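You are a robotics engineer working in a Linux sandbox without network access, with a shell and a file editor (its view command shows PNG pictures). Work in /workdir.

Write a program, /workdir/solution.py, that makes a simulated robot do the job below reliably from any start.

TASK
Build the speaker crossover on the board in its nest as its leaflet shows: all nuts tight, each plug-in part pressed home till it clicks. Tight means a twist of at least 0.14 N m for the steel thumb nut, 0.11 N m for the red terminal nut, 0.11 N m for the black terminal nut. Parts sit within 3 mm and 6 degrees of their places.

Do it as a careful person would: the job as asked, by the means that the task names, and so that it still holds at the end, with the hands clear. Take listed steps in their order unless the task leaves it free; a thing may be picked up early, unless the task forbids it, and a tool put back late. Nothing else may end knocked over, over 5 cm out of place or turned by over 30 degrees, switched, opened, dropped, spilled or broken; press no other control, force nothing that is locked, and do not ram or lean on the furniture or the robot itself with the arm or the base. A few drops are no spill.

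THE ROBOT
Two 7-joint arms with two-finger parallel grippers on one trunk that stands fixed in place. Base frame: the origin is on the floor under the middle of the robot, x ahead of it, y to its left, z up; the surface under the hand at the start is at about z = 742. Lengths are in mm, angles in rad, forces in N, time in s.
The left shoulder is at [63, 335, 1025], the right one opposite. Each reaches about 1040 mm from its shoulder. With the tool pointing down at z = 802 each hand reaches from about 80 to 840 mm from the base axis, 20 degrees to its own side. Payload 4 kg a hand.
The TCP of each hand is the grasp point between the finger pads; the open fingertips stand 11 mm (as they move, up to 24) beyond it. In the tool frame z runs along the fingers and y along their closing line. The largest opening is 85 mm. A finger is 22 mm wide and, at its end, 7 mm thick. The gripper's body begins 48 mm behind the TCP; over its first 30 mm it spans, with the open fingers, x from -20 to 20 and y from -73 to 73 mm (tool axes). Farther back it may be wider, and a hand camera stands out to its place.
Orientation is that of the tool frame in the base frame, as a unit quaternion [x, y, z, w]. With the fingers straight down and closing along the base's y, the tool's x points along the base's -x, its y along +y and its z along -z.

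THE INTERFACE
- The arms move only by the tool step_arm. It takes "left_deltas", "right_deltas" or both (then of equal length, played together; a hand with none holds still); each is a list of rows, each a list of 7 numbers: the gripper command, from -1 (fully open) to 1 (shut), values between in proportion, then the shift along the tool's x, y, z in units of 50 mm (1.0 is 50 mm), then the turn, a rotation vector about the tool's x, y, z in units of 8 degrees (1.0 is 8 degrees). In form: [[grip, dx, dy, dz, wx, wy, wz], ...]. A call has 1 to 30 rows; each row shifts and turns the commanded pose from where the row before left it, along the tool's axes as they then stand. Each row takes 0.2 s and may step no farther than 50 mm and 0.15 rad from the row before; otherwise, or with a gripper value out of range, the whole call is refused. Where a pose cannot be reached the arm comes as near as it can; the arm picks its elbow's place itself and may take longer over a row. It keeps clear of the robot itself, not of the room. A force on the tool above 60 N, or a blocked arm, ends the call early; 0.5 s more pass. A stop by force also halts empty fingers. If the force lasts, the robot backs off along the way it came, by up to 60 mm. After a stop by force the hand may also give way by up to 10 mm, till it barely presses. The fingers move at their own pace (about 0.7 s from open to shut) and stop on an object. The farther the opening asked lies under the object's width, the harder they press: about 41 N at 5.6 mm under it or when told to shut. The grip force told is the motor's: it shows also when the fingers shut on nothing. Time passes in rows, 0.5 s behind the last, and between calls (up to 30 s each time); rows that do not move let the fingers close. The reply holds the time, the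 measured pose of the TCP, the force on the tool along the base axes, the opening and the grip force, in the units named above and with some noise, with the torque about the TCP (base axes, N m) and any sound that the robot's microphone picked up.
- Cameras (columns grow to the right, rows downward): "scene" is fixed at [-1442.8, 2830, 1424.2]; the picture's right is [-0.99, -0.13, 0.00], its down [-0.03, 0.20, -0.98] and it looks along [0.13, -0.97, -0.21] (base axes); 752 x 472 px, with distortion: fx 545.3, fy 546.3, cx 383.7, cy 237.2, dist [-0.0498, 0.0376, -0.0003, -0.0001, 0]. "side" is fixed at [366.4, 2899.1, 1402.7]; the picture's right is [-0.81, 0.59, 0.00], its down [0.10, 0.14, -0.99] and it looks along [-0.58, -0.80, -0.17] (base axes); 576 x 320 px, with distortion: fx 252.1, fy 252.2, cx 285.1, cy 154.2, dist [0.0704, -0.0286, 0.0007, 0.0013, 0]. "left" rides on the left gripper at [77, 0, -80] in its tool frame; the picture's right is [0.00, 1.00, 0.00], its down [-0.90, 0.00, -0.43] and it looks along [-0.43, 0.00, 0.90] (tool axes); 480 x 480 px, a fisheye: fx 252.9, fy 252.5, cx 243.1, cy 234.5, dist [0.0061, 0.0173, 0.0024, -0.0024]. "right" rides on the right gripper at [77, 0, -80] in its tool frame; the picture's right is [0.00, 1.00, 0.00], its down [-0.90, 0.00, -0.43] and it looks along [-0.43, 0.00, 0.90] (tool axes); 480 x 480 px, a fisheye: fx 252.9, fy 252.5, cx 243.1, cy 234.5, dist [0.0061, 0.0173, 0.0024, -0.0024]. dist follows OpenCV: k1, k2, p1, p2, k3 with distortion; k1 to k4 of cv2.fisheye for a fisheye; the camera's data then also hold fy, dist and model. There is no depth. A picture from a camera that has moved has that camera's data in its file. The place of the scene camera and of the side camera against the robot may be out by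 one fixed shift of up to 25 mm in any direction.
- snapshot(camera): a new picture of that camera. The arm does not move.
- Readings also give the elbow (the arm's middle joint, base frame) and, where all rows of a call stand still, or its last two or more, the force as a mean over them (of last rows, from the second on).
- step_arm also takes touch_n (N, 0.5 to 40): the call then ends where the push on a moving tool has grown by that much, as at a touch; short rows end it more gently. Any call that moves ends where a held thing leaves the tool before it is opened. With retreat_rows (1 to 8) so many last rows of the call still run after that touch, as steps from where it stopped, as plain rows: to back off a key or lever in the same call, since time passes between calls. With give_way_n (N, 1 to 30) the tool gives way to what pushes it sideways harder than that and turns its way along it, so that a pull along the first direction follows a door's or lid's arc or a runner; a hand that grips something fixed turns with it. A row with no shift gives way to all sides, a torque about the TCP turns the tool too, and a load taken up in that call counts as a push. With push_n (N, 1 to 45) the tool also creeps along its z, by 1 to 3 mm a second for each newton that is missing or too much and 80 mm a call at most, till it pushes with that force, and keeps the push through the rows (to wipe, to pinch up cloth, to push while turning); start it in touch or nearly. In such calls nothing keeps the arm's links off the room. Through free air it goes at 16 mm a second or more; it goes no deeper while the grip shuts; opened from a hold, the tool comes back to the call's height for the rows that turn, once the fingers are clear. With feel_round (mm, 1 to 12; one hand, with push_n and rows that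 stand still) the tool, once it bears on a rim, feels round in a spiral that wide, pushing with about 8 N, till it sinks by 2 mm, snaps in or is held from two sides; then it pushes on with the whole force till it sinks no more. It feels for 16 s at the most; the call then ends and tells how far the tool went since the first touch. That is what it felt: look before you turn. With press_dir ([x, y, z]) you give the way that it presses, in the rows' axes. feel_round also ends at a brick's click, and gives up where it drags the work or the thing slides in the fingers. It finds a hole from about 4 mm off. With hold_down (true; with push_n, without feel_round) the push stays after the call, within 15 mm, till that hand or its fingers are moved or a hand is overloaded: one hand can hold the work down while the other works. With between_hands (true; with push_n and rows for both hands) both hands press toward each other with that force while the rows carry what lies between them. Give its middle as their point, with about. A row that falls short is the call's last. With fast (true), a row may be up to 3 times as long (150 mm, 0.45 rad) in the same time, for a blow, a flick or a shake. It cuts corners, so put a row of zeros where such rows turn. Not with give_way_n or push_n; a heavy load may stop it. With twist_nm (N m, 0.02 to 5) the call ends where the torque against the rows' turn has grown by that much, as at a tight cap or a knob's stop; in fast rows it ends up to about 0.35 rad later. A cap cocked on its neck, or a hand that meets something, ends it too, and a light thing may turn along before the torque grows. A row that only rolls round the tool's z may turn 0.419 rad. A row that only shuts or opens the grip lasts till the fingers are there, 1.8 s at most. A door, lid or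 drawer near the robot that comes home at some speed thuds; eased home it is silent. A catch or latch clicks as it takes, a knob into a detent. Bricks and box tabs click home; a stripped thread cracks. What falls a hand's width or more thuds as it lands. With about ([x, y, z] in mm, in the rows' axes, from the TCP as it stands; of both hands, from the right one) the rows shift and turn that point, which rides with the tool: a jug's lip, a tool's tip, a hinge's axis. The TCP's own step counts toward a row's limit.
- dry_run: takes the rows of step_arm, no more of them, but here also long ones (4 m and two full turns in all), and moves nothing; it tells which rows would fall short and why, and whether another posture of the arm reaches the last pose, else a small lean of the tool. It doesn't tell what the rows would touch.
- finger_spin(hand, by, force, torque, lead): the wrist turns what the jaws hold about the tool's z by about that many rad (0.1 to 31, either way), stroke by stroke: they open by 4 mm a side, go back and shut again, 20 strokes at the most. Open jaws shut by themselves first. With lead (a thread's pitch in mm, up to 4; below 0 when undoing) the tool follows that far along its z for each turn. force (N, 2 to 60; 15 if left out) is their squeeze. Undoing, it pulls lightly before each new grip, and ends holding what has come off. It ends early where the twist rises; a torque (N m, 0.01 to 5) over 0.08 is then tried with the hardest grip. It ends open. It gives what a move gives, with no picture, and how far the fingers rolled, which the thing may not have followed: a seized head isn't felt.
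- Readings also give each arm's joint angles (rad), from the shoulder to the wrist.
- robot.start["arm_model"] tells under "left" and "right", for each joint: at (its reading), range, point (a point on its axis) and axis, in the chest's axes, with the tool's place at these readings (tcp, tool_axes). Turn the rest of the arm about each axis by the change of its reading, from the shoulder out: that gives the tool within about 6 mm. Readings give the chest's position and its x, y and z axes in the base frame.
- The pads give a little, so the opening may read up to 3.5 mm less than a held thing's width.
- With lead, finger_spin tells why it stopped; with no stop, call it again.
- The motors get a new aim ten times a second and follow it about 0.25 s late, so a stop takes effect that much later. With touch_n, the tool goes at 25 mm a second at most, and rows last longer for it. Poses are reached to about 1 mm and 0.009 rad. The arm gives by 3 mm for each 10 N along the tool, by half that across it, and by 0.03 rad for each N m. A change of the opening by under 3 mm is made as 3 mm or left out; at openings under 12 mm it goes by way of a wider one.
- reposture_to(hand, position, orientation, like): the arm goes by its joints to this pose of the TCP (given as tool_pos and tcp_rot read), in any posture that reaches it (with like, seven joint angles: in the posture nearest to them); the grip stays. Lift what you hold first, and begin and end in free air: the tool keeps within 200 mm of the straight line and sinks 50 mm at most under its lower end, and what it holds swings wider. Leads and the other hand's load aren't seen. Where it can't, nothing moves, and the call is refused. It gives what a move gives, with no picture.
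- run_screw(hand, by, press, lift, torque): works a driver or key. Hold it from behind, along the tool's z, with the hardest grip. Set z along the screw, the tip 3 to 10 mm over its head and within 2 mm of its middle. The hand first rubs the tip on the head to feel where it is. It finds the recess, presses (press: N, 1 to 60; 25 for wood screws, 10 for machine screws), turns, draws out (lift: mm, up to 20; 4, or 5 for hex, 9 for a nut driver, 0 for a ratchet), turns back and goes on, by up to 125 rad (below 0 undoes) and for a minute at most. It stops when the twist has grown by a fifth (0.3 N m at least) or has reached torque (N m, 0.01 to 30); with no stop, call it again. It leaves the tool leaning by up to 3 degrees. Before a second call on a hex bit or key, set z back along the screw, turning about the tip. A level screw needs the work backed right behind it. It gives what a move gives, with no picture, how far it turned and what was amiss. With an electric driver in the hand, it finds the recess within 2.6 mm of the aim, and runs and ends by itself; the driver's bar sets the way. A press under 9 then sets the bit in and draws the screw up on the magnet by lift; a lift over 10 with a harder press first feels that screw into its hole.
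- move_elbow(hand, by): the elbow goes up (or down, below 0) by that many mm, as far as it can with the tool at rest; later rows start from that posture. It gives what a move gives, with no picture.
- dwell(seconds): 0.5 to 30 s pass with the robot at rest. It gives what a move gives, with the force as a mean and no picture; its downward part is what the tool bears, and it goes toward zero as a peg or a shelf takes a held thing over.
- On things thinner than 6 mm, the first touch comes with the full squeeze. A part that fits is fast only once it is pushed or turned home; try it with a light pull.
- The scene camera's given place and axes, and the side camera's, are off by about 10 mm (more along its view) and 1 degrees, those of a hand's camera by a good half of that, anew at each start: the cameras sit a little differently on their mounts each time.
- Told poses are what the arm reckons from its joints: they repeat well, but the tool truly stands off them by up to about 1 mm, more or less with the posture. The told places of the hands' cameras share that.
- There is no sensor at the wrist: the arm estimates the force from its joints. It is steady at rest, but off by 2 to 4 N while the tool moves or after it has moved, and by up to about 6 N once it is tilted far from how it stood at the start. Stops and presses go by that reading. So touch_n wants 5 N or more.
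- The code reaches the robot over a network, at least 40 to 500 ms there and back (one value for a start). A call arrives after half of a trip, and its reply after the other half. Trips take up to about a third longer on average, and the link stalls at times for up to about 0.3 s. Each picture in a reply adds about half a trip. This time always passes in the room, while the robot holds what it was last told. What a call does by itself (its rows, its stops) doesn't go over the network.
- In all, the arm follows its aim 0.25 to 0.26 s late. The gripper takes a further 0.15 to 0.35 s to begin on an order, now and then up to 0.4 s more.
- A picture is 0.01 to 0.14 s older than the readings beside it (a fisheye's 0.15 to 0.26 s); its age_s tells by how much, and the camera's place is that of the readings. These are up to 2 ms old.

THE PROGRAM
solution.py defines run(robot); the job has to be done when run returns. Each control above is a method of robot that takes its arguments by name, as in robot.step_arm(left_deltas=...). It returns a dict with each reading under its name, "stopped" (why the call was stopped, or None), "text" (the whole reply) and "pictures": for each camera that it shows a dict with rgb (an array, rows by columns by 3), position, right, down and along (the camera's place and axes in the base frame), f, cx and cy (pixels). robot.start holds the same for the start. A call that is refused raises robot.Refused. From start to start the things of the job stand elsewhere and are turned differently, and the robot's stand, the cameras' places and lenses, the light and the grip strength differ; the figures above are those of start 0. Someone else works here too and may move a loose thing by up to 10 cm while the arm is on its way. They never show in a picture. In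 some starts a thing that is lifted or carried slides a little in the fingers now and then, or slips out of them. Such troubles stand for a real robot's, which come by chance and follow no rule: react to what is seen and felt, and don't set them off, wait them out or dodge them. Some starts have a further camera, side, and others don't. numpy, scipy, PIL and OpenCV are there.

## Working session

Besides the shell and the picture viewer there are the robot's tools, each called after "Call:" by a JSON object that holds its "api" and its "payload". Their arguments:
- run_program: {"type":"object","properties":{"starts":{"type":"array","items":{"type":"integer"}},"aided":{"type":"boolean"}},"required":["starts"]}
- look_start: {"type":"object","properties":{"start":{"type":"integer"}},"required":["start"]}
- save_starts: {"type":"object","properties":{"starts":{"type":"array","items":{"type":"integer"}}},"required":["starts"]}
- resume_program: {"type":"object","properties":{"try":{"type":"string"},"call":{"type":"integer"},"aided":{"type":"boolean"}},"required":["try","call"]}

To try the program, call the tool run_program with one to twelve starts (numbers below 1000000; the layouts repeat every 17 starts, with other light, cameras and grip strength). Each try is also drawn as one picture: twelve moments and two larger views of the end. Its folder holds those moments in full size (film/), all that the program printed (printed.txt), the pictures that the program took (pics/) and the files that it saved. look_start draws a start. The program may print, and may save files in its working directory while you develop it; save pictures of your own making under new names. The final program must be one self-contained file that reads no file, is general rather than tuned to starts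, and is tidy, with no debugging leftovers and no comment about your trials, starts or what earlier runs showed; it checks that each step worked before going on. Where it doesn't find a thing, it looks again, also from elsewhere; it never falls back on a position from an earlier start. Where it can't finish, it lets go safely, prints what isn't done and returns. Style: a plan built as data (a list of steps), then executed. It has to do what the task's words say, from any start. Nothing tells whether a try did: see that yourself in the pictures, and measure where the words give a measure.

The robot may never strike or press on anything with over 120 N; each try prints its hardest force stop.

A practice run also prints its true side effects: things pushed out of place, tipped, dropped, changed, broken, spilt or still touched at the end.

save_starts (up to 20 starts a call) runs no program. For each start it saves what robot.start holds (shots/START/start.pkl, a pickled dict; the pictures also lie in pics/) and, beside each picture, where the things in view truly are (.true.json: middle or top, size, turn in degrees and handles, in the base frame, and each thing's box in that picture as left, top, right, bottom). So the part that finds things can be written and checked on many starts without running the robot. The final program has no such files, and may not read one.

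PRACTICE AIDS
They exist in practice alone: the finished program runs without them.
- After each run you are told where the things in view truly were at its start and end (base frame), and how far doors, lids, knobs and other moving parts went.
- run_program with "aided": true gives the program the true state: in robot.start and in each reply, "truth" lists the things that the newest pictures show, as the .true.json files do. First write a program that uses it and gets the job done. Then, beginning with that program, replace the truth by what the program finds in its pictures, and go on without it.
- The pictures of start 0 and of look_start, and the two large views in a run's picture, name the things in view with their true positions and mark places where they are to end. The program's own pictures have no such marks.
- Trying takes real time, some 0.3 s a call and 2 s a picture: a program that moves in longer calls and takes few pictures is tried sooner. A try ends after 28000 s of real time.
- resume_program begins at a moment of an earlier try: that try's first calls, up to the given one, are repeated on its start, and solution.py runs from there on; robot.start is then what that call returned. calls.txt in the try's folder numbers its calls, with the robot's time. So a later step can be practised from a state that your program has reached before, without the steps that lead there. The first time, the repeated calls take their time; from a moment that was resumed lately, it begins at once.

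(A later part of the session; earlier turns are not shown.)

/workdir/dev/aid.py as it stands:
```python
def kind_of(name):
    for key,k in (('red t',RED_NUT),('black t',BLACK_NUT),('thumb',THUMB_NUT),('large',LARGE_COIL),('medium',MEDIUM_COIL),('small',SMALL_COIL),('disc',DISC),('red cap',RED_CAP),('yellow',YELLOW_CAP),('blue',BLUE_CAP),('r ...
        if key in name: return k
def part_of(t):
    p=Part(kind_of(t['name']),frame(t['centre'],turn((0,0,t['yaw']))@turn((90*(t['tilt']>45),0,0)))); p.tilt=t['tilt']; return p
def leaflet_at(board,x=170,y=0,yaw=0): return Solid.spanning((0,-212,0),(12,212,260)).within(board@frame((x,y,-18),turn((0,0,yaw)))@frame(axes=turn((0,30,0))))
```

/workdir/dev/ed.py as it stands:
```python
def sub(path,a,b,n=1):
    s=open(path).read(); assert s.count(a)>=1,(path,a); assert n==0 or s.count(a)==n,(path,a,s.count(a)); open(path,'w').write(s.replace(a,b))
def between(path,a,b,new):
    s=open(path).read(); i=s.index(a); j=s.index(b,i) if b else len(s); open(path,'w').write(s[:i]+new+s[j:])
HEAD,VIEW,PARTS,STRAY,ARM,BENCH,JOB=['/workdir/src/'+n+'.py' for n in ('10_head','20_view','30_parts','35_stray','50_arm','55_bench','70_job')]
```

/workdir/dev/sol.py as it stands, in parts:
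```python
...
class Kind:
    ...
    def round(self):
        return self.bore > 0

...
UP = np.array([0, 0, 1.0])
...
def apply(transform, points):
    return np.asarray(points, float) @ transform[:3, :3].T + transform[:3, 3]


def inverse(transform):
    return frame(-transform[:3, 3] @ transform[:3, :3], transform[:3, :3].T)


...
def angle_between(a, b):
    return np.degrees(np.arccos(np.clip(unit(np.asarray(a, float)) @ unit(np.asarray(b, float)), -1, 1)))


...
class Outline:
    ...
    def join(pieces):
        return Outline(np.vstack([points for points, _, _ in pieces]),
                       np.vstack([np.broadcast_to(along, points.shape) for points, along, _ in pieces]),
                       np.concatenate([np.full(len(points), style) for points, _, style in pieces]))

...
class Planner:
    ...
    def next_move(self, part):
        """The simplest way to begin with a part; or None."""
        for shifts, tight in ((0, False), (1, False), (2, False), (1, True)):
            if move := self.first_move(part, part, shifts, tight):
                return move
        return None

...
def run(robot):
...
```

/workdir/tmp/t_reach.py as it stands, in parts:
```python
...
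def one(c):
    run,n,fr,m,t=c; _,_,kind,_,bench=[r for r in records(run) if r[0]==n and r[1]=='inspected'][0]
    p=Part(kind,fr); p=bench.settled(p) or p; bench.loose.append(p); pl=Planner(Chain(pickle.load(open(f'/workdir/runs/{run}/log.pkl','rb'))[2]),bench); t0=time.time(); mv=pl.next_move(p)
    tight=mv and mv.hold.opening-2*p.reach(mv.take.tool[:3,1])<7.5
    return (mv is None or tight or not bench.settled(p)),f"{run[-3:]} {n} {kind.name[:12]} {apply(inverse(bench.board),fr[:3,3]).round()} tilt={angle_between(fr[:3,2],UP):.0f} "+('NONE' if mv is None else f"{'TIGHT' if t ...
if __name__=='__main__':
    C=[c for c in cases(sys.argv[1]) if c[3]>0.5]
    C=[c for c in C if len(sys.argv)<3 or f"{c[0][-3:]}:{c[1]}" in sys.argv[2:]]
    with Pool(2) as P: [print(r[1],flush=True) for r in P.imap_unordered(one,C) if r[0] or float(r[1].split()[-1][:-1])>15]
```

```bash
cd /workdir; python3 - <<'E'
exec(open('dev/ed.py').read())
sub('tmp/t_reach.py',"t0=time.time(); mv=pl.next_move(p)\n","""t0=time.time()
    import signal,traceback
    def boom(*a): raise TimeoutError(' '.join(f.name for f in traceback.extract_stack() if 'sol.py' in f.filename)[:150])
    signal.signal(signal.SIGALRM,boom); signal.alarm(int(os.environ.get('T',8)))
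    try: mv=pl.next_move(p)
    except TimeoutError as e: return True,f"{run[-3:]} {n} {kind.name[:12]} {apply(inverse(bench.board),fr[:3,3]).round()} tilt={angle_between(fr[:3,2],UP):.0f} SLOW {e} 99s"
    signal.alarm(0)
""")
E
timeout 500 python3 tmp/t_reach.py 013
```

```text
534 996 steel thumb  [-36. 110.  10.] tilt=158  w=22/40 at=[-0.  0. -2.] tooltilt=32 put=38 0s
534 1211 steel thumb  [-36. 110.  10.] tilt=158  w=22/40 at=[-0. -0. -2.] tooltilt=32 put=38 0s
534 637 steel thumb  [ 29. 241. -11.] tilt=178 SLOW next_move first_move first_move turning_moves takes visit way_out <genexpr> line_is_clear <genexpr> posture_is_clear is_clear 99s
534 1641 steel thumb  [-36. 110.  10.] tilt=158 SLOW next_move first_move first_move turning_moves takes hold_after 99s
534 3175 red capacito [-131. -121.   -8.] tilt=88  w=40/57 at=[0. 0. 8.] tooltilt=0 put=2 0s
537 362 small coil [ -26. -149.   -1.] tilt=32  w=34/50 at=[0. 0. 3.] tooltilt=0 put=32 0s
537 1022 blue capacit [-24.  16.  16.] tilt=0  w=25/41 at=[ 0.  0. -8.] tooltilt=0 put=0 0s
537 1067 blue capacit [-18.  21.  14.] tilt=16  w=14/31 at=[ 0.  0. -8.] tooltilt=0 put=15 0s
537 1900 green LOW pl [-137. -182.  -12.] tilt=90  w=24/40 at=[ 0.  0. -6.] tooltilt=0 put=0 0s
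538 314 small coil [-47.  32.  12.] tilt=12  w=34/52 at=[ 0.  0. -6.] tooltilt=0 put=9 0s
538 359 small coil [-22.  73.  14.] tilt=1  w=34/50 at=[ 0.  0. -7.] tooltilt=0 put=0 0s
538 428 small coil [ 10. -55.   9.] tilt=1  w=34/43 at=[ 0.  0. -3.] tooltilt=0 put=1 0s
538 1231 yellow capac [-156. -224.   -5.] tilt=57  w=32/48 at=[ 0.  0. -7.] tooltilt=38 put=19 0s
538 1133 blue capacit [-42.  99.  13.] tilt=23 TIGHT w=25/32 at=[-8.  0.  8.] tooltilt=15 put=8 1s
539 101 black termin [-26. -42.  14.] tilt=1  w=20/36 at=[ 0.  0. -7.] tooltilt=0 put=0 0s
539 284 large coil [ 26. 125.  13.] tilt=0  w=56/72 at=[ 0.  0. -8.] tooltilt=0 put=0 0s
539 328 large coil [ -4. 176.   2.] tilt=16  w=56/73 at=[ 0.  0. -0.] tooltilt=0 put=16 0s
539 422 medium coil [-120.  269.   -7.] tilt=3  w=44/61 at=[ 0.  0. -8.] tooltilt=0 put=2 0s
539 492 medium coil [ 25. 146.   3.] tilt=30  w=44/60 at=[-3.  0.  2.] tooltilt=15 put=15 0s
541 996 red capacito [-41.  51.  18.] tilt=14  w=40/56 at=[ 0.  0. -8.] tooltilt=0 put=14 0s
541 1218 orange HIGH  [ -64. -102.   13.] tilt=19  w=14/30 at=[ 0.  0. -7.] tooltilt=0 put=19 0s
542 101 black termin [-11.  58.  11.] tilt=67  w=20/37 at=[ 0.  0. -3.] tooltilt=0 put=23 0s
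543 2086 blue capacit [-122. -167.   -7.] tilt=14  w=25/42 at=[-5.  0.  9.] tooltilt=15 put=29 0s
543 99 black termin [-177. -198.  -10.] tilt=89 NONE 1s
544 535 steel thumb  [-238.  158.  -13.] tilt=179 SLOW next_move first_move first_move turning_moves takes visit posture settle forward 99s
545 1194 blue capacit [-16.  33.  13.] tilt=11  w=14/30 at=[ 0.  0. -7.] tooltilt=0 put=11 0s
545 1280 blue capacit [-39.  83.  14.] tilt=13 TIGHT w=14/22 at=[-4.  0. -8.] tooltilt=0 put=12 1s
545 2203 white resist [-127. -164.  -12.] tilt=87  w=18/35 at=[ 0.  0. -5.] tooltilt=0 put=3 0s
545 2421 white resist [-107. -173.  -12.] tilt=90  w=18/27 at=[ 6. -0. -1.] tooltilt=38 put=52 0s
```

```bash
cd /workdir; ls; wc -l src/*.py solution.py
```

```text
__pycache__
dev
pics
runs
shots
solution.py
src
start0
tmp
   308 src/10_head.py
   236 src/20_view.py
   224 src/30_parts.py
   100 src/35_stray.py
   218 src/50_arm.py
   390 src/55_bench.py
   383 src/70_job.py
  1899 solution.py
  3758 total
```

```bash
cd /workdir; cat src/55_bench.py
```

```text
# ------------------------------------------------------------------ the workplace


NEST = Solid.spanning((-99, -144, -60), (99, 144, 5))
BENCH_TOP = Solid.spanning((-375, -463, -60), (400, 1500, BENCH_LEVEL))
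MAT = Solid.spanning((MAT_EDGE, -MAT_HALF_WIDTH, -60), (400, 1500, MAT_LEVEL))
GREY_MAT = Solid.spanning((MAT_EDGE - 5, MAT_HALF_WIDTH - 5, -60), (400, 1500, MAT_LEVEL + 5))
# What stands round the nest, in the board's frame, with some room to spare.
FURNITURE = [BENCH_TOP, MAT,
             Solid.spanning((-99, -144, -60), (99, 144, 2)),
             *(Solid.spanning((99 * x, 144 * y, 0), (66 * x, 111 * y, 5)) for x in (-1, 1) for y in (-1, 1)),
             *(Solid(frame((step.x, step.y, 0)), np.r_[step.kind.half[[1, 0]] + SOCKET_WALL + 1, 5.5]) for step in SOCKETS),
             Solid.spanning((-1500, -900, -760), (900, -457, 1500)),
             Solid.spanning((370, -900, -760), (900, 1500, 1500)),
             Solid.spanning((-1500, -900, -760), (-505, -60, 1500)),
             Solid.spanning((-130, 420, -60), (115, 1500, 0)),
             Solid.spanning((-150, 528, -60), (115, 1500, 70)),
             Solid.spanning((210, 533, -60), (400, 1500, 260))]
ROBOT_STAND = Solid.spanning((-200, -450, 0), (160, 450, 880))
HOVER = 80.0        # of the empty fingers over the board
CARRY = 32.0        # of a carried part over the bench
LETTING_GO = 9.0


def on_mat(points):
    """Which points of the board's frame are over the mat."""
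    return (points[..., 0] > MAT_EDGE) & (points[..., 1] > -MAT_HALF_WIDTH)


class Bench:
    """What is known of the board, the leaflet and the parts."""

    def __init__(self, board):
        self.board = board
        self.leaflet = LEAFLET.grown(np.array([0, 150, 0])).within(leaflet_frame(board, 150, 0, 0))
        self.loose = []
        self.suspects = []      # room to keep out of round a part that is yet to be made out
        self.done = []

    def place_of(self, step, bottom):
        """The frame of a step's part, its label facing the robot, with its underside at a height over the board."""
        return self.board @ frame((step.x, step.y, bottom + step.kind.half[2]), turn((0, 0, -90)))

    def level(self, position):
        """The height of the mat or the bare bench at a place."""
        return self.board[2, 3] + np.where(on_mat(apply(inverse(self.board), position)), MAT_LEVEL, BENCH_LEVEL)

    def lies_flat(self, solid):
        return np.ptp(self.level(solid.grown(1).skin(15))) == 0

    def settled(self, part):
        """The part exactly level on the bench, if it is nearly so; else None."""
        axes = part.levelled()
        level = frame((*part.frame[:2, 3], self.level(part.frame[:3, 3]) + abs(axes[2]) @ part.kind.half), axes)
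        lean = max(angle_between(*pair) for pair in [*zip(axes.T, part.frame[:3, :3].T)][2 * part.kind.round:])
        near = abs(level[2, 3] - part.frame[2, 3]) < 3 and lean < 7
        return Part(part.kind, level) if near and self.lies_flat(part.solid) else None

    def unaccounted(self):
        """The kinds of the parts that are neither on the board nor known to lie somewhere."""
        kinds = [step.kind for step in PLAN if step not in self.done]
        for part in self.loose:
            kinds.remove(part.kind)
        return kinds

    def parts(self, but=None):
        """The solids of the parts that are on the board or known to lie about."""
        return ([Part(step.kind, self.place_of(step, step.seat)).solid for step in self.done]
                + [part.solid for part in self.loose if part is not but])

    def things(self, but=None):
        """The same, and the studs and terminal posts."""
        studs = [Solid.spanning((step.x - radius, step.y - radius, 0), (step.x + radius, step.y + radius, top), round=True)
                 for step in PLAN if step.action == "screw"
                 for radius, top in [(3, step.entry)] + [(7, step.seat)] * (step.kind is not THUMB_NUT)]
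        return [stud.within(self.board) for stud in studs] + self.parts(but)

    def screens(self, but=None):
        """What may hide a part."""
        return [BENCH_TOP.within(self.board), NEST.grown(-4).within(self.board), self.leaflet, *self.parts(but)]

    def unrest(self, part):
        """How far a part, were it there, would be sunk into other things or hang in the air."""
        points = part.skin(4)
        sunk = -min(solid.gaps(points).min() for solid in [MAT.within(self.board), *self.screens()])
        return max(sunk - 1, min(solid.gaps(points).min() for solid in self.obstacles()) - 1, 0)

    def obstacles(self, but=None, margin=3):
        return ([solid.within(self.board) for solid in FURNITURE] + [ROBOT_STAND, self.leaflet.grown(2)] + self.suspects
                + [solid.grown(margin) for solid in self.things(but)])

    def hover_over(self, tool):
        return lifted(tool, max(0, self.board[2, 3] + HOVER - apply(tool, (0, 0, 24))[2]))


# ------------------------------------------------------------------ planning moves and grasps


@dataclass
class Hold:
    """How a part sits in the hand."""

    kind: Kind
    frame: np.ndarray
    width: float
    opening: float

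    @property
    def solid(self):
        return Solid(self.frame, self.kind.half, self.kind.round)


@dataclass
class Visit:
    """A frame for the tool, and the frame and joints from which it is reached straight down."""

    tool: np.ndarray
    hover: np.ndarray
    joints: np.ndarray


@dataclass
class Move:
    """A part taken up, and where it is set down again unless it is ready to be mounted."""

    hold: Hold
    take: Visit
    put: Visit = None


def closing_lines(part, slope=0.15):
    """The lines along which jaws can close on a part, if nearly level, with the part's width along each."""
    lines = [(side * axis, width) for axis, width in zip(part.frame[:3, :3].T, part.kind.size) for side in (1, -1)]
    if part.kind.round:
        lines[:4] = [(part.frame[:3, :3] @ outward, part.kind.size[1]) for outward in circle(0, 1, 36)[1]]
    least = min(abs(line[2]) for line, _ in lines)
    return sorted((one for one in lines if abs(one[0][2]) < least + slope), key=lambda one: round(abs(one[0][2]), 1))


def diagonals(part):
    """The same from corner to corner, for a box that can't be reached otherwise."""
    sides = [] if part.kind.round else closing_lines(part)
    corners = [one * length + other * width for (one, length), (other, width) in itertools.combinations(sides, 2)
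               if abs(one @ other) < 0.5]
    return [(unit(corner), np.linalg.norm(corner) - 0.8) for corner in corners]


def grasp(part, axes, width, floors, aside):
    """The tool's frame for a grasp whose fingertips keep their distance from some of the part's faces.

    `floors` holds that distance with the direction, seen from the part's middle, of each such face.
    """
    tip = axes @ (aside, 0, 8)
    for distance, way in floors:
        most = part.reach(way) - distance - FINGER_HALF_WIDTH * abs(way @ axes[:, 0])
        tip -= way * max(0, tip @ way - most)
    return frame(part.frame[:3, 3] + tip - fingertip(width) * axes[:, 2], axes)


def hold_after(part, tool, width, opening):
    """How the part will sit once the jaws have centred it and, unless they meet its corners, squared it."""
    held = inverse(tool) @ part.frame
    axes = held[:3, :3]
    if part.kind.round and width == part.kind.size[1]:
        axes = axes @ turn(UP * (heading(axes[1]) - 90))
    axes = squared(axes, np.array([0, 1.0, 0])) if width in part.kind.size else axes
    return Hold(part.kind, frame(held[:3, 3] * (1, 0, 1), axes), width, opening)


def has_purchase(hold):
    """Whether both pads bear on the part well inside their rims."""
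    points = Part(hold.kind, hold.frame).skin(2)
    covered = (abs(points[:, 0]) < FINGER_HALF_WIDTH - 1.5) & (points[:, 2] < fingertip(hold.width) - 3)
    return all((covered & (side * points[:, 1] > (side * points[:, 1]).max() - 0.5)).any() for side in (1, -1))


class Planner:
    """Finds postures, routes and grasps that keep hand and arm clear of everything."""

    def __init__(self, chain, bench):
        self.chain = chain
        self.bench = bench
        self.hub = chain.posture(frame(apply(bench.board, (-90, 40, 200)), hand_axes(180)), 0)

    def posture_is_clear(self, joints, opening, solids, load=None):
        tool, links = self.chain.links(joints)
        return (is_clear(links, LINK_RADIUS, solids) and hand_is_clear(tool, opening, solids)
                and (load is None or is_clear(apply(tool, load.skin(15)), 8, solids)))

    def line_is_clear(self, start, end, opening, solids, load=None):
        count = int(abs(end - start) @ (16, 16, 10, 12, 8, 8, 5)) + 3
        return all(self.posture_is_clear(joints, opening, solids, load)
                   for joints in np.linspace(start, end, count)[1:-1])

    def hub_for(self, joints):
        return np.r_[self.hub[:6], joints[6]]

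    def way_out(self, joints, opening, solids, load=None):
        """Clear postures that lead from this one to the hub, backing out first if need be; or None."""
        tool = self.chain.forward(joints)[0]
        for back in (0, 100, 200):
            way = [joints, self.chain.settle(joints, tool @ frame((0, 0, -back)))]
            if self.chain.comfortable(way[1]):
                way.append(self.hub_for(way[1]))
                if all(self.line_is_clear(*leg, opening, solids, load) for leg in zip(way, way[1:])):
                    return way
        return None

    def route(self, start, end, opening, solids, load=None):
        """The postures to go through on the way from one posture to another, the latter included."""
        if self.line_is_clear(start, end, opening, solids, load):
            return [end]
        out, back = (self.way_out(joints, opening, solids, load) or [joints, self.hub_for(joints)] for joints in (start, end))
        way, stops = out[1:] + back[::-1], [start]
        while way:
            skip = next((index for index in range(len(way) - 1, 0, -1)
                         if self.line_is_clear(stops[-1], way[index], opening, solids, load)), 0)
            stops.append(way[skip])
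            way = way[skip + 1:]
        return stops[1:]

    def in_pieces(self, way):
        """Postures along a way, so close together that the robot has no leeway between them."""
        postures = [way[0]]
        for start, end in zip(way, way[1:]):
            count = int(max(abs(end - start) / (0.12, 0.15, 0.3, 0.25, 0.4, 0.4, 0.7))) + 1
            postures.extend(np.linspace(start, end, count + 1)[1:])
        return postures

    def low_way(self, corners, hold, solids):
        """Postures along a way, bent so that the held part goes straight and no higher than it has to; or None."""
        middle, load = hold.frame[:3, 3], hold.solid.skin(15)
        postures, tools = corners[:1], [self.chain.forward(corners[0])[0]]
        for leg in zip(corners, corners[1:]):
            pieces = self.in_pieces(leg)
            bowed = [self.chain.forward(joints)[0] for joints in pieces]
            places = np.linspace(apply(bowed[0], middle), apply(bowed[-1], middle), len(bowed))
            tools += [frame(place - tool[:3, :3] @ middle, tool[:3, :3]) for tool, place in zip(bowed, places)][1:]
            postures += pieces[1:]

        def passes(path, lift):
            return all(hand_is_clear(lifted(tool, lift - 8), hold.width, solids)
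                       and is_clear(apply(lifted(tool, lift - 8), load), 4, solids) for tool in path)

        paths = [[start, *frames_between(start, end, 15)] for start, end in zip(tools, tools[1:])]
        lifts = [next((lift for lift in range(0, 130, 10) if passes(path, lift)), 130) for path in paths]
        way = [self.chain.settle(joints, lifted(tool, lift))
               for joints, tool, lift in zip(postures, tools, np.maximum([0, *lifts], [*lifts, 0]))]
        legs = list(zip(way, way[1:]))
        if (all(map(self.chain.comfortable, way)) and all(abs(end - start).max() < 0.9 for start, end in legs)
                and all(self.line_is_clear(*leg, hold.width, solids, hold.solid) for leg in legs)):
            return way[lifts[0] == 0:]
        return None

    def carrying(self, start, visit, height, hold):
        """The postures that bring a held part over a visit's frame, to that height at the least."""
        solids = self.bench.obstacles(margin=6)
        goal = lifted(visit.tool, height)
        end = self.chain.settle(visit.joints, goal)
        ways = [[start, end]]
        for shift in ((0, 0, 0), (0, 70, 0), (70, 0, 0), (70, 70, 0)):
            if (level := self.chain.posture(frame(goal[:3, 3] + shift, hand_axes(180)), 0)) is not None:
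                ways.append([start, np.r_[level[:6], start[6]], np.r_[level[:6], end[6]], end])
        for corners in ways:
            if way := self.low_way(corners, hold, solids):
                return way
        note('high way')  #dev
        above = self.chain.settle(start, self.bench.hover_over(self.chain.forward(start)[0]))
        return self.in_pieces([above, *self.route(above, visit.joints, hold.width, solids, hold.solid)])

    def visit(self, tool, openings, solids, hover=None):
        """A clear way to the tool's frame for the jaws at these openings, or None."""
        hover = self.bench.hover_over(tool) if hover is None else hover
        path = frames_between(hover, tool, 12)
        if not all(hand_is_clear(goal, opening, solids) for goal in path[::-1] for opening in openings):
            return None
        for swing in (0, 0.45, -0.45, 0.9, -0.9):
            joints = self.chain.posture(hover, swing)
            below = None if joints is None else self.chain.follow(joints, path)
            if (below and all(is_clear(self.chain.links(one)[1], LINK_RADIUS, solids) for one in (joints, below[-1]))
                    and self.way_out(joints, max(openings), solids)):
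                return Visit(tool, hover, joints)
        return None

    def takes(self, part, choices, solids, spares=(16, LETTING_GO)):
        """The moves that take the part, for choices of (line, width, tilt, floors, aside)."""
        for spare, (line, width, tilt, floors, aside) in itertools.product(spares, choices):
            tool = grasp(part, hand_axes(heading(line) - 90, tilt), width, floors, aside)
            hold = hold_after(part, tool, width, round(2 * part.reach(tool[:3, 1])) + spare)
            if has_purchase(hold) and (visit := self.visit(tool, (hold.opening, width), solids)):
                yield Move(hold, visit)

    def mounting_move(self, part, solids):
        """An upright grasp from which the part can go on the board."""
        kind = part.kind
        if part.turns_to_go or not self.bench.settled(part):
            return None
        choices = [(line, width, 0, [(kind.size[2] - kind.grip_depth, -UP)], 0) for line, width in closing_lines(part)
                   if kind.round or abs(line @ part.frame[:3, 1]) > 0.9]
        return next(self.takes(part, sorted(choices, key=lambda choice: choice[0][1]), solids), None)

    def free_spots(self, part):
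        """Places with room round them, where the arm moves at ease; the best first."""
        places = apply(self.bench.board, plane_grid((-240, -300), (101, 301), 20, 0).reshape(-1, 3))
        places[:, 2] = self.bench.level(places)
        room = np.min([solid.gaps(places + 12 * UP) for solid in self.bench.obstacles(part)[2:]], 0)
        reach = np.linalg.norm((places - self.chain.shoulder)[:, :2], axis=1)
        merit = np.minimum(room, 80) - 0.3 * abs(reach - 480) - 0.08 * np.linalg.norm(places - part.frame[:3, 3], axis=1)
        spots = []
        for index in np.argsort(-merit):
            if (room[index] > part.kind.half.max() + 18 and len(spots) < 8
                    and all(np.linalg.norm(places[index] - spot) > 70 for spot in spots)
                    and self.bench.lies_flat(Solid(frame(places[index]), np.full(3, part.kind.half.max() + 12)))):
                spots.append(places[index])
        return spots

    def puts(self, hold, axes, spots, solids):
        """The ways to set a held part down with its axes like these but for the heading, and how it then lies."""
        height = abs(axes[2]) @ hold.kind.half
        for spot, yaw in itertools.product(spots, range(0, 360, 20)):
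            lying = frame(spot + height * UP, turn((0, 0, yaw)) @ axes)
            if visit := self.visit(lying @ inverse(hold.frame), (hold.opening, hold.width), solids):
                yield visit, Part(hold.kind, lying)

    def turning_moves(self, part, solids):
        """The moves that turn a part a quarter towards upright, with the axes it gets."""
        for tilt, (line, width) in itertools.product((-38, 52, -32, 58, -44, 46), closing_lines(part)):
            tipping = turn(-np.sign(tilt) * 90 * unit(line * (1, 1, 0)))
            if Part(part.kind, frame(axes=part.levelled(tipping))).turns_to_go == part.turns_to_go - 1:
                choice = (line, width, tilt, [(2.5, -UP), (2.5, -UP @ tipping)], 0)
                for move in itertools.islice(self.takes(part, [choice], solids), 1):
                    yield move, part.levelled(tipping)

    def shifting_moves(self, part, solids, tight):
        """The moves that only shift a part; in a tight place also with less room and off its middle."""
        lines = closing_lines(part, 0.5 if tight else 0.15)
        tilts, asides = (0, 15, -15, 28, -28, 40, 52), (0, 4, -4, 8, -8, 12, -12) if tight else (0,)
        floors = (2.5, 6, 10, 15, 20) if tight or not self.bench.settled(part) else (2.5,)
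        for aside, tilt, (line, width) in [*itertools.product(asides, tilts, lines),
                                           *itertools.product([0], tilts, diagonals(part))]:
            choices = [(line, width, tilt, [(floor, -UP)], aside) for floor in floors]
            for move in itertools.islice(self.takes(part, choices, solids, (6,) if tight else (16, LETTING_GO)), 1):
                yield move, part.levelled()

    def first_move(self, part, original, shifts, tight=False):
        """The first of the moves that bring a part into the hand upright, with so many shifts at most."""
        solids = self.bench.obstacles(original)
        if move := self.mounting_move(part, solids):
            return move
        options = [(self.turning_moves(part, solids), shifts)] * (part.turns_to_go > 0)
        options += [(self.shifting_moves(part, self.bench.obstacles(original, 1.5) if tight else solids, tight), shifts - 1)]
        for moves, shifts_left in options[:None if shifts else -1]:
            spots = self.free_spots(original)
            for move, axes in itertools.islice(moves, 4):
                for put, after in itertools.islice(self.puts(move.hold, axes, spots, solids), 12):
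                    if self.first_move(after, original, shifts_left):
                        return Move(move.hold, move.take, put)
        return None

    def next_move(self, part):
        """The simplest way to begin with a part; or None."""
        for shifts, tight in ((0, False), (1, False), (2, False), (1, True)):
            if move := self.first_move(part, part, shifts, tight):
                return move
        return None

    def setting_down(self, hold, axes):
        """A visit that leaves a held part, with its axes like these, at a free spot; or None."""
        spots = self.free_spots(Part(hold.kind, self.bench.board))
        return next((visit for visit, _ in self.puts(hold, axes, spots, self.bench.obstacles())), None)

    def mounting(self, step, hold):
        """A visit that brings a held part home; or None."""
        place, solids = self.bench.place_of(step, step.seat), self.bench.obstacles(margin=0.5)
        yaw = heading(-(place @ inverse(hold.frame))[:, 0])
        for spin in np.array([180, 210, 150, 270, 90]) - yaw if step.kind.round else (0, 180):
            tool = place @ nudge((0, 0, 0, 0, 0, spin)) @ inverse(hold.frame)
            if visit := self.visit(tool, (hold.width + LETTING_GO,), solids):
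                return visit
        return None

    def vantage(self, point, yaw, tilt, spot):
        """A place for the open hand with a point at that spot of the tool's frame, or as nearly so as can be; or None."""
        solids = self.bench.obstacles()
        for side, back, lean in itertools.product((0, 180, 90, -90), (0, 25, 60), (0, 15, -15)):
            axes = hand_axes(yaw + side, tilt + lean)
            tool = frame(point - axes @ (spot + back * unit(spot - CAMERA_MOUNT[:3, 3])), axes)
            if visit := self.visit(tool, (FULL_OPENING,), solids, hover=tool):
                return visit
        return None
```

```bash
cd /workdir; cat src/70_job.py
```

```text
# ------------------------------------------------------------------ doing the job

# Where the hand goes to look for the board: the TCP in the base frame.
LOOKOUTS = [(560, -450, 980), (480, -300, 1020), (480, -600, 1020), (620, -450, 1050)]
# Pictures to take: the point looked at in the board's frame, the hand's yaw and tilt, and the point in the tool's frame.
BOARD_TOUR = [((0, 0, 0), yaw, tilt, (40, 0, 115)) for yaw, tilt in
              ((0, -25), (90, 20), (90, -20), (270, 20), (270, -20), (180, 20), (180, -5))]
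BENCH_TOUR = [((x, y, 0), 180, 8, (40, 0, 185))
              for x, ys in ((160, (270, -20, -290)), (-30, (-290, -20, 270)), (-200, (270, -20, -290))) for y in ys]
BENCH_CORNERS = np.array([(-375, -463), (400, 420)])
# A part that has found its stud or socket sinks by itself to less than this above its seat.
CAUGHT = {"slide": 2.5, "screw": 8.0, "plug": 3.5}
# A part that was felt to go home must also be seen less than this above its seat.
HOME = {"slide": 2.0, "screw": 2.0, "plug": 3.5}
TWIST_TO_SPARE = 0.07
ATTEMPTS = 8


class Lost(Trouble):
    """A loose part is not where it was seen."""


class Builder:
    """Carries out the steps of the plan and checks each of them."""

    def __init__(self, robot):
        self.arm = Arm(robot)
        self.bench = None
        self.planner = None
        self.hold = None
        self.clue = None

    # ---- getting about

    def must(self, worked):
        """Gives up the attempt if a move was stopped or the held part is gone."""
        if self.hold and self.arm.opening < self.hold.width - 4:
            kind, self.hold, self.clue = self.hold.kind, None, self.arm.tool[:3, 3]
            raise Trouble(f"the {kind.name} slipped out")
        if not worked:
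            raise Trouble(f"the arm did not get there ({self.arm.stopped})")

    def rise(self):
        """Takes the hand straight up to where it is clear of the parts."""
        hover = self.bench.hover_over(self.arm.tool)
        if self.arm.height_over(hover) < -2:
            self.must(self.arm.slide(hover, 15))

    def travel(self, joints):
        for stop in self.planner.route(self.arm.joints, joints, self.arm.opening, self.bench.obstacles()):
            self.must(self.arm.swing(stop))

    def carry(self, visit, height):
        """Brings the held part to that height over a visit's frame, on a way from which it can't fall far."""
        for stop in self.planner.carrying(self.arm.joints, visit, height, self.hold):
            self.sabotage()  #dev
            self.must(self.arm.swing(stop))

    # ---- looking

    def tour(self, stops):
        """Takes a picture at each stop that the hand can get to."""
        self.arm.jaws(FULL_OPENING)
        views = []
        for point, yaw, tilt, spot in stops:
            if visit := self.planner.vantage(apply(self.bench.board, point), yaw, tilt, spot):
                self.travel(visit.joints)
                views.append(self.arm.look())
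        return views

    def find_board(self):
        for place in LOOKOUTS:
            self.must(self.arm.slide(frame(place, hand_axes(0, -10)), 40))
            if (board := spot_board(self.arm.look())) is not None:
                return board
        raise Trouble("the board is not to be seen")

    def get_ready(self):
        """Finds the board, the leaflet and the parts."""
        self.arm.park_other_arm()
        self.bench = Bench(self.find_board())
        self.planner = Planner(self.arm.chain, self.bench)
        close, wide = self.tour(BOARD_TOUR), self.tour(BENCH_TOUR)
        self.bench.board, self.arm.mount_error, support = calibrate(close, wide, self.bench.board)
        note('board', self.bench.board[:3, 3], heading(self.bench.board[:, 0]), support)  #dev
        if support < 0.6:
            raise Trouble("the board is not as the leaflet shows it")
        self.bench.leaflet = find_leaflet(wide, self.bench.board)
        self.bench.loose = find_parts(wide, self.bench.unaccounted(), self.bench, *BENCH_CORNERS, any_stance=False)
        for part in self.bench.loose: note('found', part)  #dev

    def inspect(self, kind, place):
        """Looks at a place from all sides; the part of that kind that lies there, or None."""
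        point = apply(inverse(self.bench.board), place)
        self.bench.suspects = [Solid(frame(place), np.linalg.norm(kind.half) + np.array([10, 10, 8]), round=True)]
        views = self.tour([(point, yaw, -15, (-5, 0, 50)) for yaw in (45, 135, 225, 315)] + [(point, 180, 12, (40, 0, 60))])
        self.bench.suspects = []
        if len(views) < 3:
            return None
        part, merit = fit_anywhere(views, kind, place, self.bench)
        note('inspected', kind.name, place, part, merit, fit_anywhere.stats, truth=part, bench=self.bench)  #dev
        return part if merit > 0.5 else None

    def search(self, kind):
        """Looks for a part: round the place where it was last, then all over the bench from two sides."""
        bench, tours = self.bench, []
        if self.clue is not None:
            middle = apply(inverse(bench.board), self.clue)[:2]
            point = (*np.clip(middle, (-220, -340), (170, 300)), 0)
            tours.append(([(point, yaw, -10, (25, 0, 130)) for yaw in (270, 180, 90, 0)],
                          np.clip([middle - 160, middle + 160], *BENCH_CORNERS)))
        tours += [([(point, yaw + side, tilt, spot) for point, yaw, tilt, spot in BENCH_TOUR], BENCH_CORNERS)
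                  for side in (0, 90)]
        for stops, corners in tours:
            views = self.tour(stops)
            outlined = [part.frame[:3, 3] for part in find_parts(views, [kind], bench, *corners, any_stance=True)]
            for place in outlined + colour_spots(views, kind, bench, *corners)[:3]:
                note('search', kind.name, len(outlined), place, colour_spots.bulk[:4], np.array(corners).ravel(), bench=bench)  #dev
                if part := self.inspect(kind, place):
                    return part
        raise Trouble(f"the {kind.name} is not to be found")

    def see_again(self, part):
        """Updates a loose part's frame from a new picture; False if the picture doesn't show it there."""
        view = self.arm.look()
        seen, support = fit_resting([view], part, self.bench, self.bench.screens(part)[1:], (7, 4, 2))
        note('see', seen, round(support, 2), six_between(part.frame, seen.frame), truth=seen)  #dev
        if support > 0.58:
            part.frame = seen.frame
        return support > 0.58

    def see_board(self, view, step, screen):
        """The shift of the board round a step's place, as this picture shows it past the step's part."""
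        board = self.bench.board
        outline = board_outline(view, board, [solid.grown(1) for solid in [*self.bench.things(), screen]], self.bench.done)
        outline = outline.only(np.hypot(*(outline.points[:, :2] - (step.x, step.y)).T) < 110)
        place = board @ frame((step.x, step.y, 0))

        def shift(six):
            return place @ nudge(six) @ inverse(place)

        change, support = fit_outlines([view], [outline], lambda view, six: inverse(view.camera) @ shift(six) @ board,
                                       (1, 1, 0.5, 0, 0, 0.3), (4, 2, 2))
        note('local', change, round(support, 2), len(outline.points))  #dev
        return shift(change * (support > 0.5))

    def see_hold(self, view):
        """Checks in a picture that the held part has not slid in the fingers."""
        hold = self.hold
        across = np.cross((0, 1, 0), unit((hold.frame - CAMERA_MOUNT)[:3, 3]))

        def seen(view, change):
            return inverse(view.camera) @ view.tool @ moved(hold.frame, np.r_[change[0] * across + (0, change[1], 0), 0, change[2], 0])

        outline = part_outline(view, Part(hold.kind, view.tool @ hold.frame))
        (slide, aside, pitch), support = fit_outlines([view], [outline], seen, (3, 0.5, 3), (6, 3, 2))
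        note('hold', slide, aside, pitch, support, truth=Part(hold.kind, view.tool @ hold.frame))  #dev
        if support < 0.4 or abs(slide) > 1.6 or abs(pitch) > 6:
            raise Trouble(f"the {hold.kind.name} has slid in the fingers")
        hold.frame[1, 3] = aside

    def see_mounted(self, view, step):
        """The height of a step's part over its seat; None if the picture doesn't show it at its place."""
        home = self.bench.place_of(step, step.seat)
        home = self.see_board(view, step, Part(step.kind, home).solid) @ home
        fits = [fit_part([view], Part(step.kind, lifted(home, height)), [NEST.within(self.bench.board)],
                         (0.4, 0.4, 2, 1, 1, 1), (3, 2)) for height in np.arange(0, CAUGHT[step.action] + 1, 3)]
        part, support = max(fits, key=lambda fit: fit[1])
        note('mounted', six_between(home, part.frame), support, colour_misfit([view], part, self.bench), truth=part)  #dev
        return part.frame[2, 3] - home[2, 3] if support > 0.45 else None

    # ---- handling loose parts

    def take(self, part, move, sure):
        """Grasps a part and lifts it; False if it is too far from where the move expects it."""
        arm, planned = self.arm, part.frame
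        arm.jaws(move.hold.opening)
        self.travel(move.take.joints)

        def grasp_now():
            twist = 0 if part.kind.round and abs(planned[2, 2]) > 0.9 else heading((part.frame @ inverse(planned))[:, 0])
            return frame(part.frame[:3, 3], turn((0, 0, twist))) @ frame(-planned[:3, 3]) @ move.take.tool

        if not self.see_again(part) and not sure:
            raise Lost
        if abs(six_between(move.take.tool, grasp_now())).max() > 5:
            return False
        self.must(arm.slide(lifted(grasp_now(), 45), 20))
        if not arm.slide(lifted(grasp_now(), 7), 5, touch_n=12) or not (self.see_again(part) or sure):
            raise Lost
        arm.slide(grasp_now(), 2, touch_n=8)
        arm.jaws(0)
        if abs(arm.opening - move.hold.width + 0.3) > 1.3:
            arm.jaws(move.hold.opening)
            raise Lost
        self.hold = hold_after(part, arm.tool, move.hold.width, move.hold.opening)
        self.bench.loose.remove(part)
        self.must(arm.slide(lifted(arm.tool, CARRY), 16))
        return True

    def release(self, opening):
        self.must(True)
        self.hold = None
        self.arm.jaws(opening)

    def put(self, visit, lying):
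        """Sets the held part down so that it lies like this."""
        tool = frame(lying[:3, 3] - visit.tool[:3, :3] @ self.hold.frame[:3, 3], visit.tool[:3, :3])
        self.carry(visit, CARRY)
        self.must(self.arm.slide(lifted(tool, 18), 15))
        self.arm.lower(tool)
        part = Part(self.hold.kind, self.arm.tool @ self.hold.frame)
        self.release(self.hold.opening)
        self.bench.loose.append(part)
        self.see_again(part)
        self.rise()
        return part

    def fetch(self, kind):
        """Gets a part of the kind into the hand, upright; by way of a free spot if need be."""
        part, sure = None, False
        for _ in range(12):
            if not any(one.kind is kind for one in self.bench.loose):
                self.bench.loose.append(self.search(kind))
                sure = True
            part = part or next(one for one in self.bench.loose if one.kind is kind)
            if not (move := self.planner.next_move(part)):
                raise Trouble(f"the {kind.name} is out of reach")
            note('move', part, move.hold.width, move.take.joints, move.put and move.put.joints)  #dev
            try:
                if self.take(part, move, sure):
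                    if not move.put:
                        return
                    part, sure = self.put(move.put, move.put.tool @ move.hold.frame), False
            except Lost:
                note('lost')  #dev
                self.bench.loose.remove(part)
                self.clue, part = part.frame[:3, 3], None
                self.rise()
        raise Trouble(f"the {kind.name} could not be taken")

    def free_hand(self):
        """Backs off, and sets down what the hand still holds."""
        self.rise()
        if self.hold:
            axes = Part(self.hold.kind, self.arm.tool @ self.hold.frame).levelled()
            if not (visit := self.planner.setting_down(self.hold, axes)):
                raise Trouble(f"there is no room to put the {self.hold.kind.name} down")
            self.put(visit, visit.tool @ self.hold.frame)

    # ---- mounting parts

    def reach_over(self, part, depth, opening):
        """The tool's frame, upright at its present yaw, with the fingertips so deep below a part's top."""
        height = part.kind.half[2] - depth + fingertip(opening)
        return lifted(frame(part.frame[:3, 3], squared(self.arm.tool[:3, :3], UP)), height)

    def grip_on(self, part, height):
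        """Brings the open jaws round a part that stands so high over its seat."""
        kind = part.kind
        self.must(self.arm.slide(lifted(self.reach_over(part, kind.grip_depth, kind.size[1]), height), 4, touch_n=10))

    def set_on(self, step, visit):
        """Brings the held part onto its stud or into its socket; returns it as it is to be, and its height over that."""
        arm, planned, above = self.arm, visit.tool @ self.hold.frame, step.entry - step.seat + 15
        self.carry(visit, above)
        arm.clicked = False
        for _ in range(2):
            self.must(arm.slide(lifted(visit.tool, above), 15))
            view = arm.look()
            self.see_hold(view)
            home = Part(step.kind, self.see_board(view, step, self.hold.solid.within(view.tool)) @ planned)
            tool = home.frame @ inverse(self.hold.frame)
            for height in (8, 4, 2):
                self.must(arm.slide(lifted(tool, step.entry - step.seat + height), 2, touch_n=10))
            note('lined up', six_between(tool, arm.tool))  #dev
            if arm.lower(tool) > CAUGHT[step.action]:
                note('MISSED', six_between(tool, arm.tool))  #dev
                self.must(True)
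                arm.press([10], feel_round=2.5)
            note('set on', six_between(tool, arm.tool))  #dev
            self.must(True)
            if arm.height_over(tool) < CAUGHT[step.action] and np.hypot(*six_between(tool, arm.tool)[:2]) < 4:
                return home, arm.height_over(tool)
        raise Trouble(f"the {step.kind.name} does not go on")

    def slide(self, step, home, height):
        """Pushes a coil or disc down its stud, if it has not gone down by itself."""
        if not self.hold:
            self.arm.jaws(0)
            self.arm.press([12])
        return True

    def screw(self, step, home, height):
        """Spins a nut down until, twice running, the twist rises to more than it has to be."""
        arm, tight = self.arm, 0
        for _ in range(8):
            self.release(step.kind.size[1] + LETTING_GO)
            self.grip_on(home, max(0, height))
            tight = tight + 1 if arm.spin(1 if tight else 16, step.twist + TWIST_TO_SPARE) else 0
            note('spun', arm.tool[:3, 3] - self.reach_over(home, step.kind.grip_depth, step.kind.size[1])[:3, 3], tight)  #dev
            if tight == 2 or arm.opening < step.kind.size[1] - 4:
                break
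            height -= THREAD_PITCH * arm.reply["fingers rolled"] / (2 * np.pi)
        return tight == 2

    def plug(self, step, home, height):
        """Presses a part home till it clicks: in the grip, or else harder with the shut fingers on its top."""
        arm = self.arm
        if self.hold:
            arm.press([18, 30])
        if arm.clicked and self.hold:
            return True
        self.release(step.kind.size[1] + LETTING_GO)
        top = self.reach_over(home, 0, 0)
        self.must(arm.slide(lifted(top, 12), 8))
        arm.jaws(0)
        arm.lower(top)
        note('on top', arm.height_over(top))  #dev
        arm.press([35, 45, 45])
        note('pressed', arm.clicked, arm.height_over(top))  #dev
        self.must(arm.slide(lifted(top, 8), 4))
        return arm.clicked

    def do(self, step):
        """Carries out a step and checks it; after a mishap it takes the step up where it stands."""
        arm, kind, height = self.arm, step.kind, None
        for _ in range(ATTEMPTS):
            try:
                self.free_hand()
                if height is None:
                    self.fetch(kind)
                    if not (visit := self.planner.mounting(step, self.hold)):
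                        raise Trouble(f"there is no room for the hand at the {kind.name}'s place")
                    home, height = self.set_on(step, visit)
                else:
                    arm.jaws(kind.size[1] + LETTING_GO)
                    self.travel(visit.joints)
                    self.grip_on(home, max(0, height))
                felt_home = getattr(self, step.action)(step, home, height)
                self.release(kind.size[1] + LETTING_GO)
                self.must(arm.slide(self.reach_over(home, -15, kind.size[1]), 8))
                height, self.clue = self.see_mounted(arm.look(), step), home.frame[:3, 3]
                if felt_home and height is not None and height < HOME[step.action]:
                    self.bench.done.append(step)
                    return
                if step.action == "plug" and not felt_home:
                    height = None
                raise Trouble(f"the {kind.name} is not home")
            except Trouble as trouble:
                note('TROUBLE', trouble)  #dev
                reason = trouble
        raise reason

    def finish(self):
        """Leaves the hand empty and open, well over the bench."""
        if self.planner:
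            self.free_hand()
            self.arm.jaws(FULL_OPENING)
            self.travel(self.planner.hub_for(self.arm.joints))

    def sabotage(self): pass  #dev


def run(robot):
    robot = record(robot)  #dev
    builder, to_do = Builder(robot), list(PLAN)
    try:
        builder.get_ready()
        while to_do:
            note('STEP', len(PLAN) - len(to_do), to_do[0].kind.name)  #dev
            builder.do(to_do[0])
            to_do.pop(0)
    except (Trouble, robot.Refused) as trouble:
        print(f"Stopped: {trouble}")
    for _ in range(3):
        try:
            builder.finish()
            break
        except (Trouble, robot.Refused) as trouble:
            print(f"While letting go: {trouble}")
    print("Not done: " + ", ".join(f"{step.action} {step.kind.name}" for step in to_do) if to_do else "All parts are on.")
    robot.save()  #dev
```

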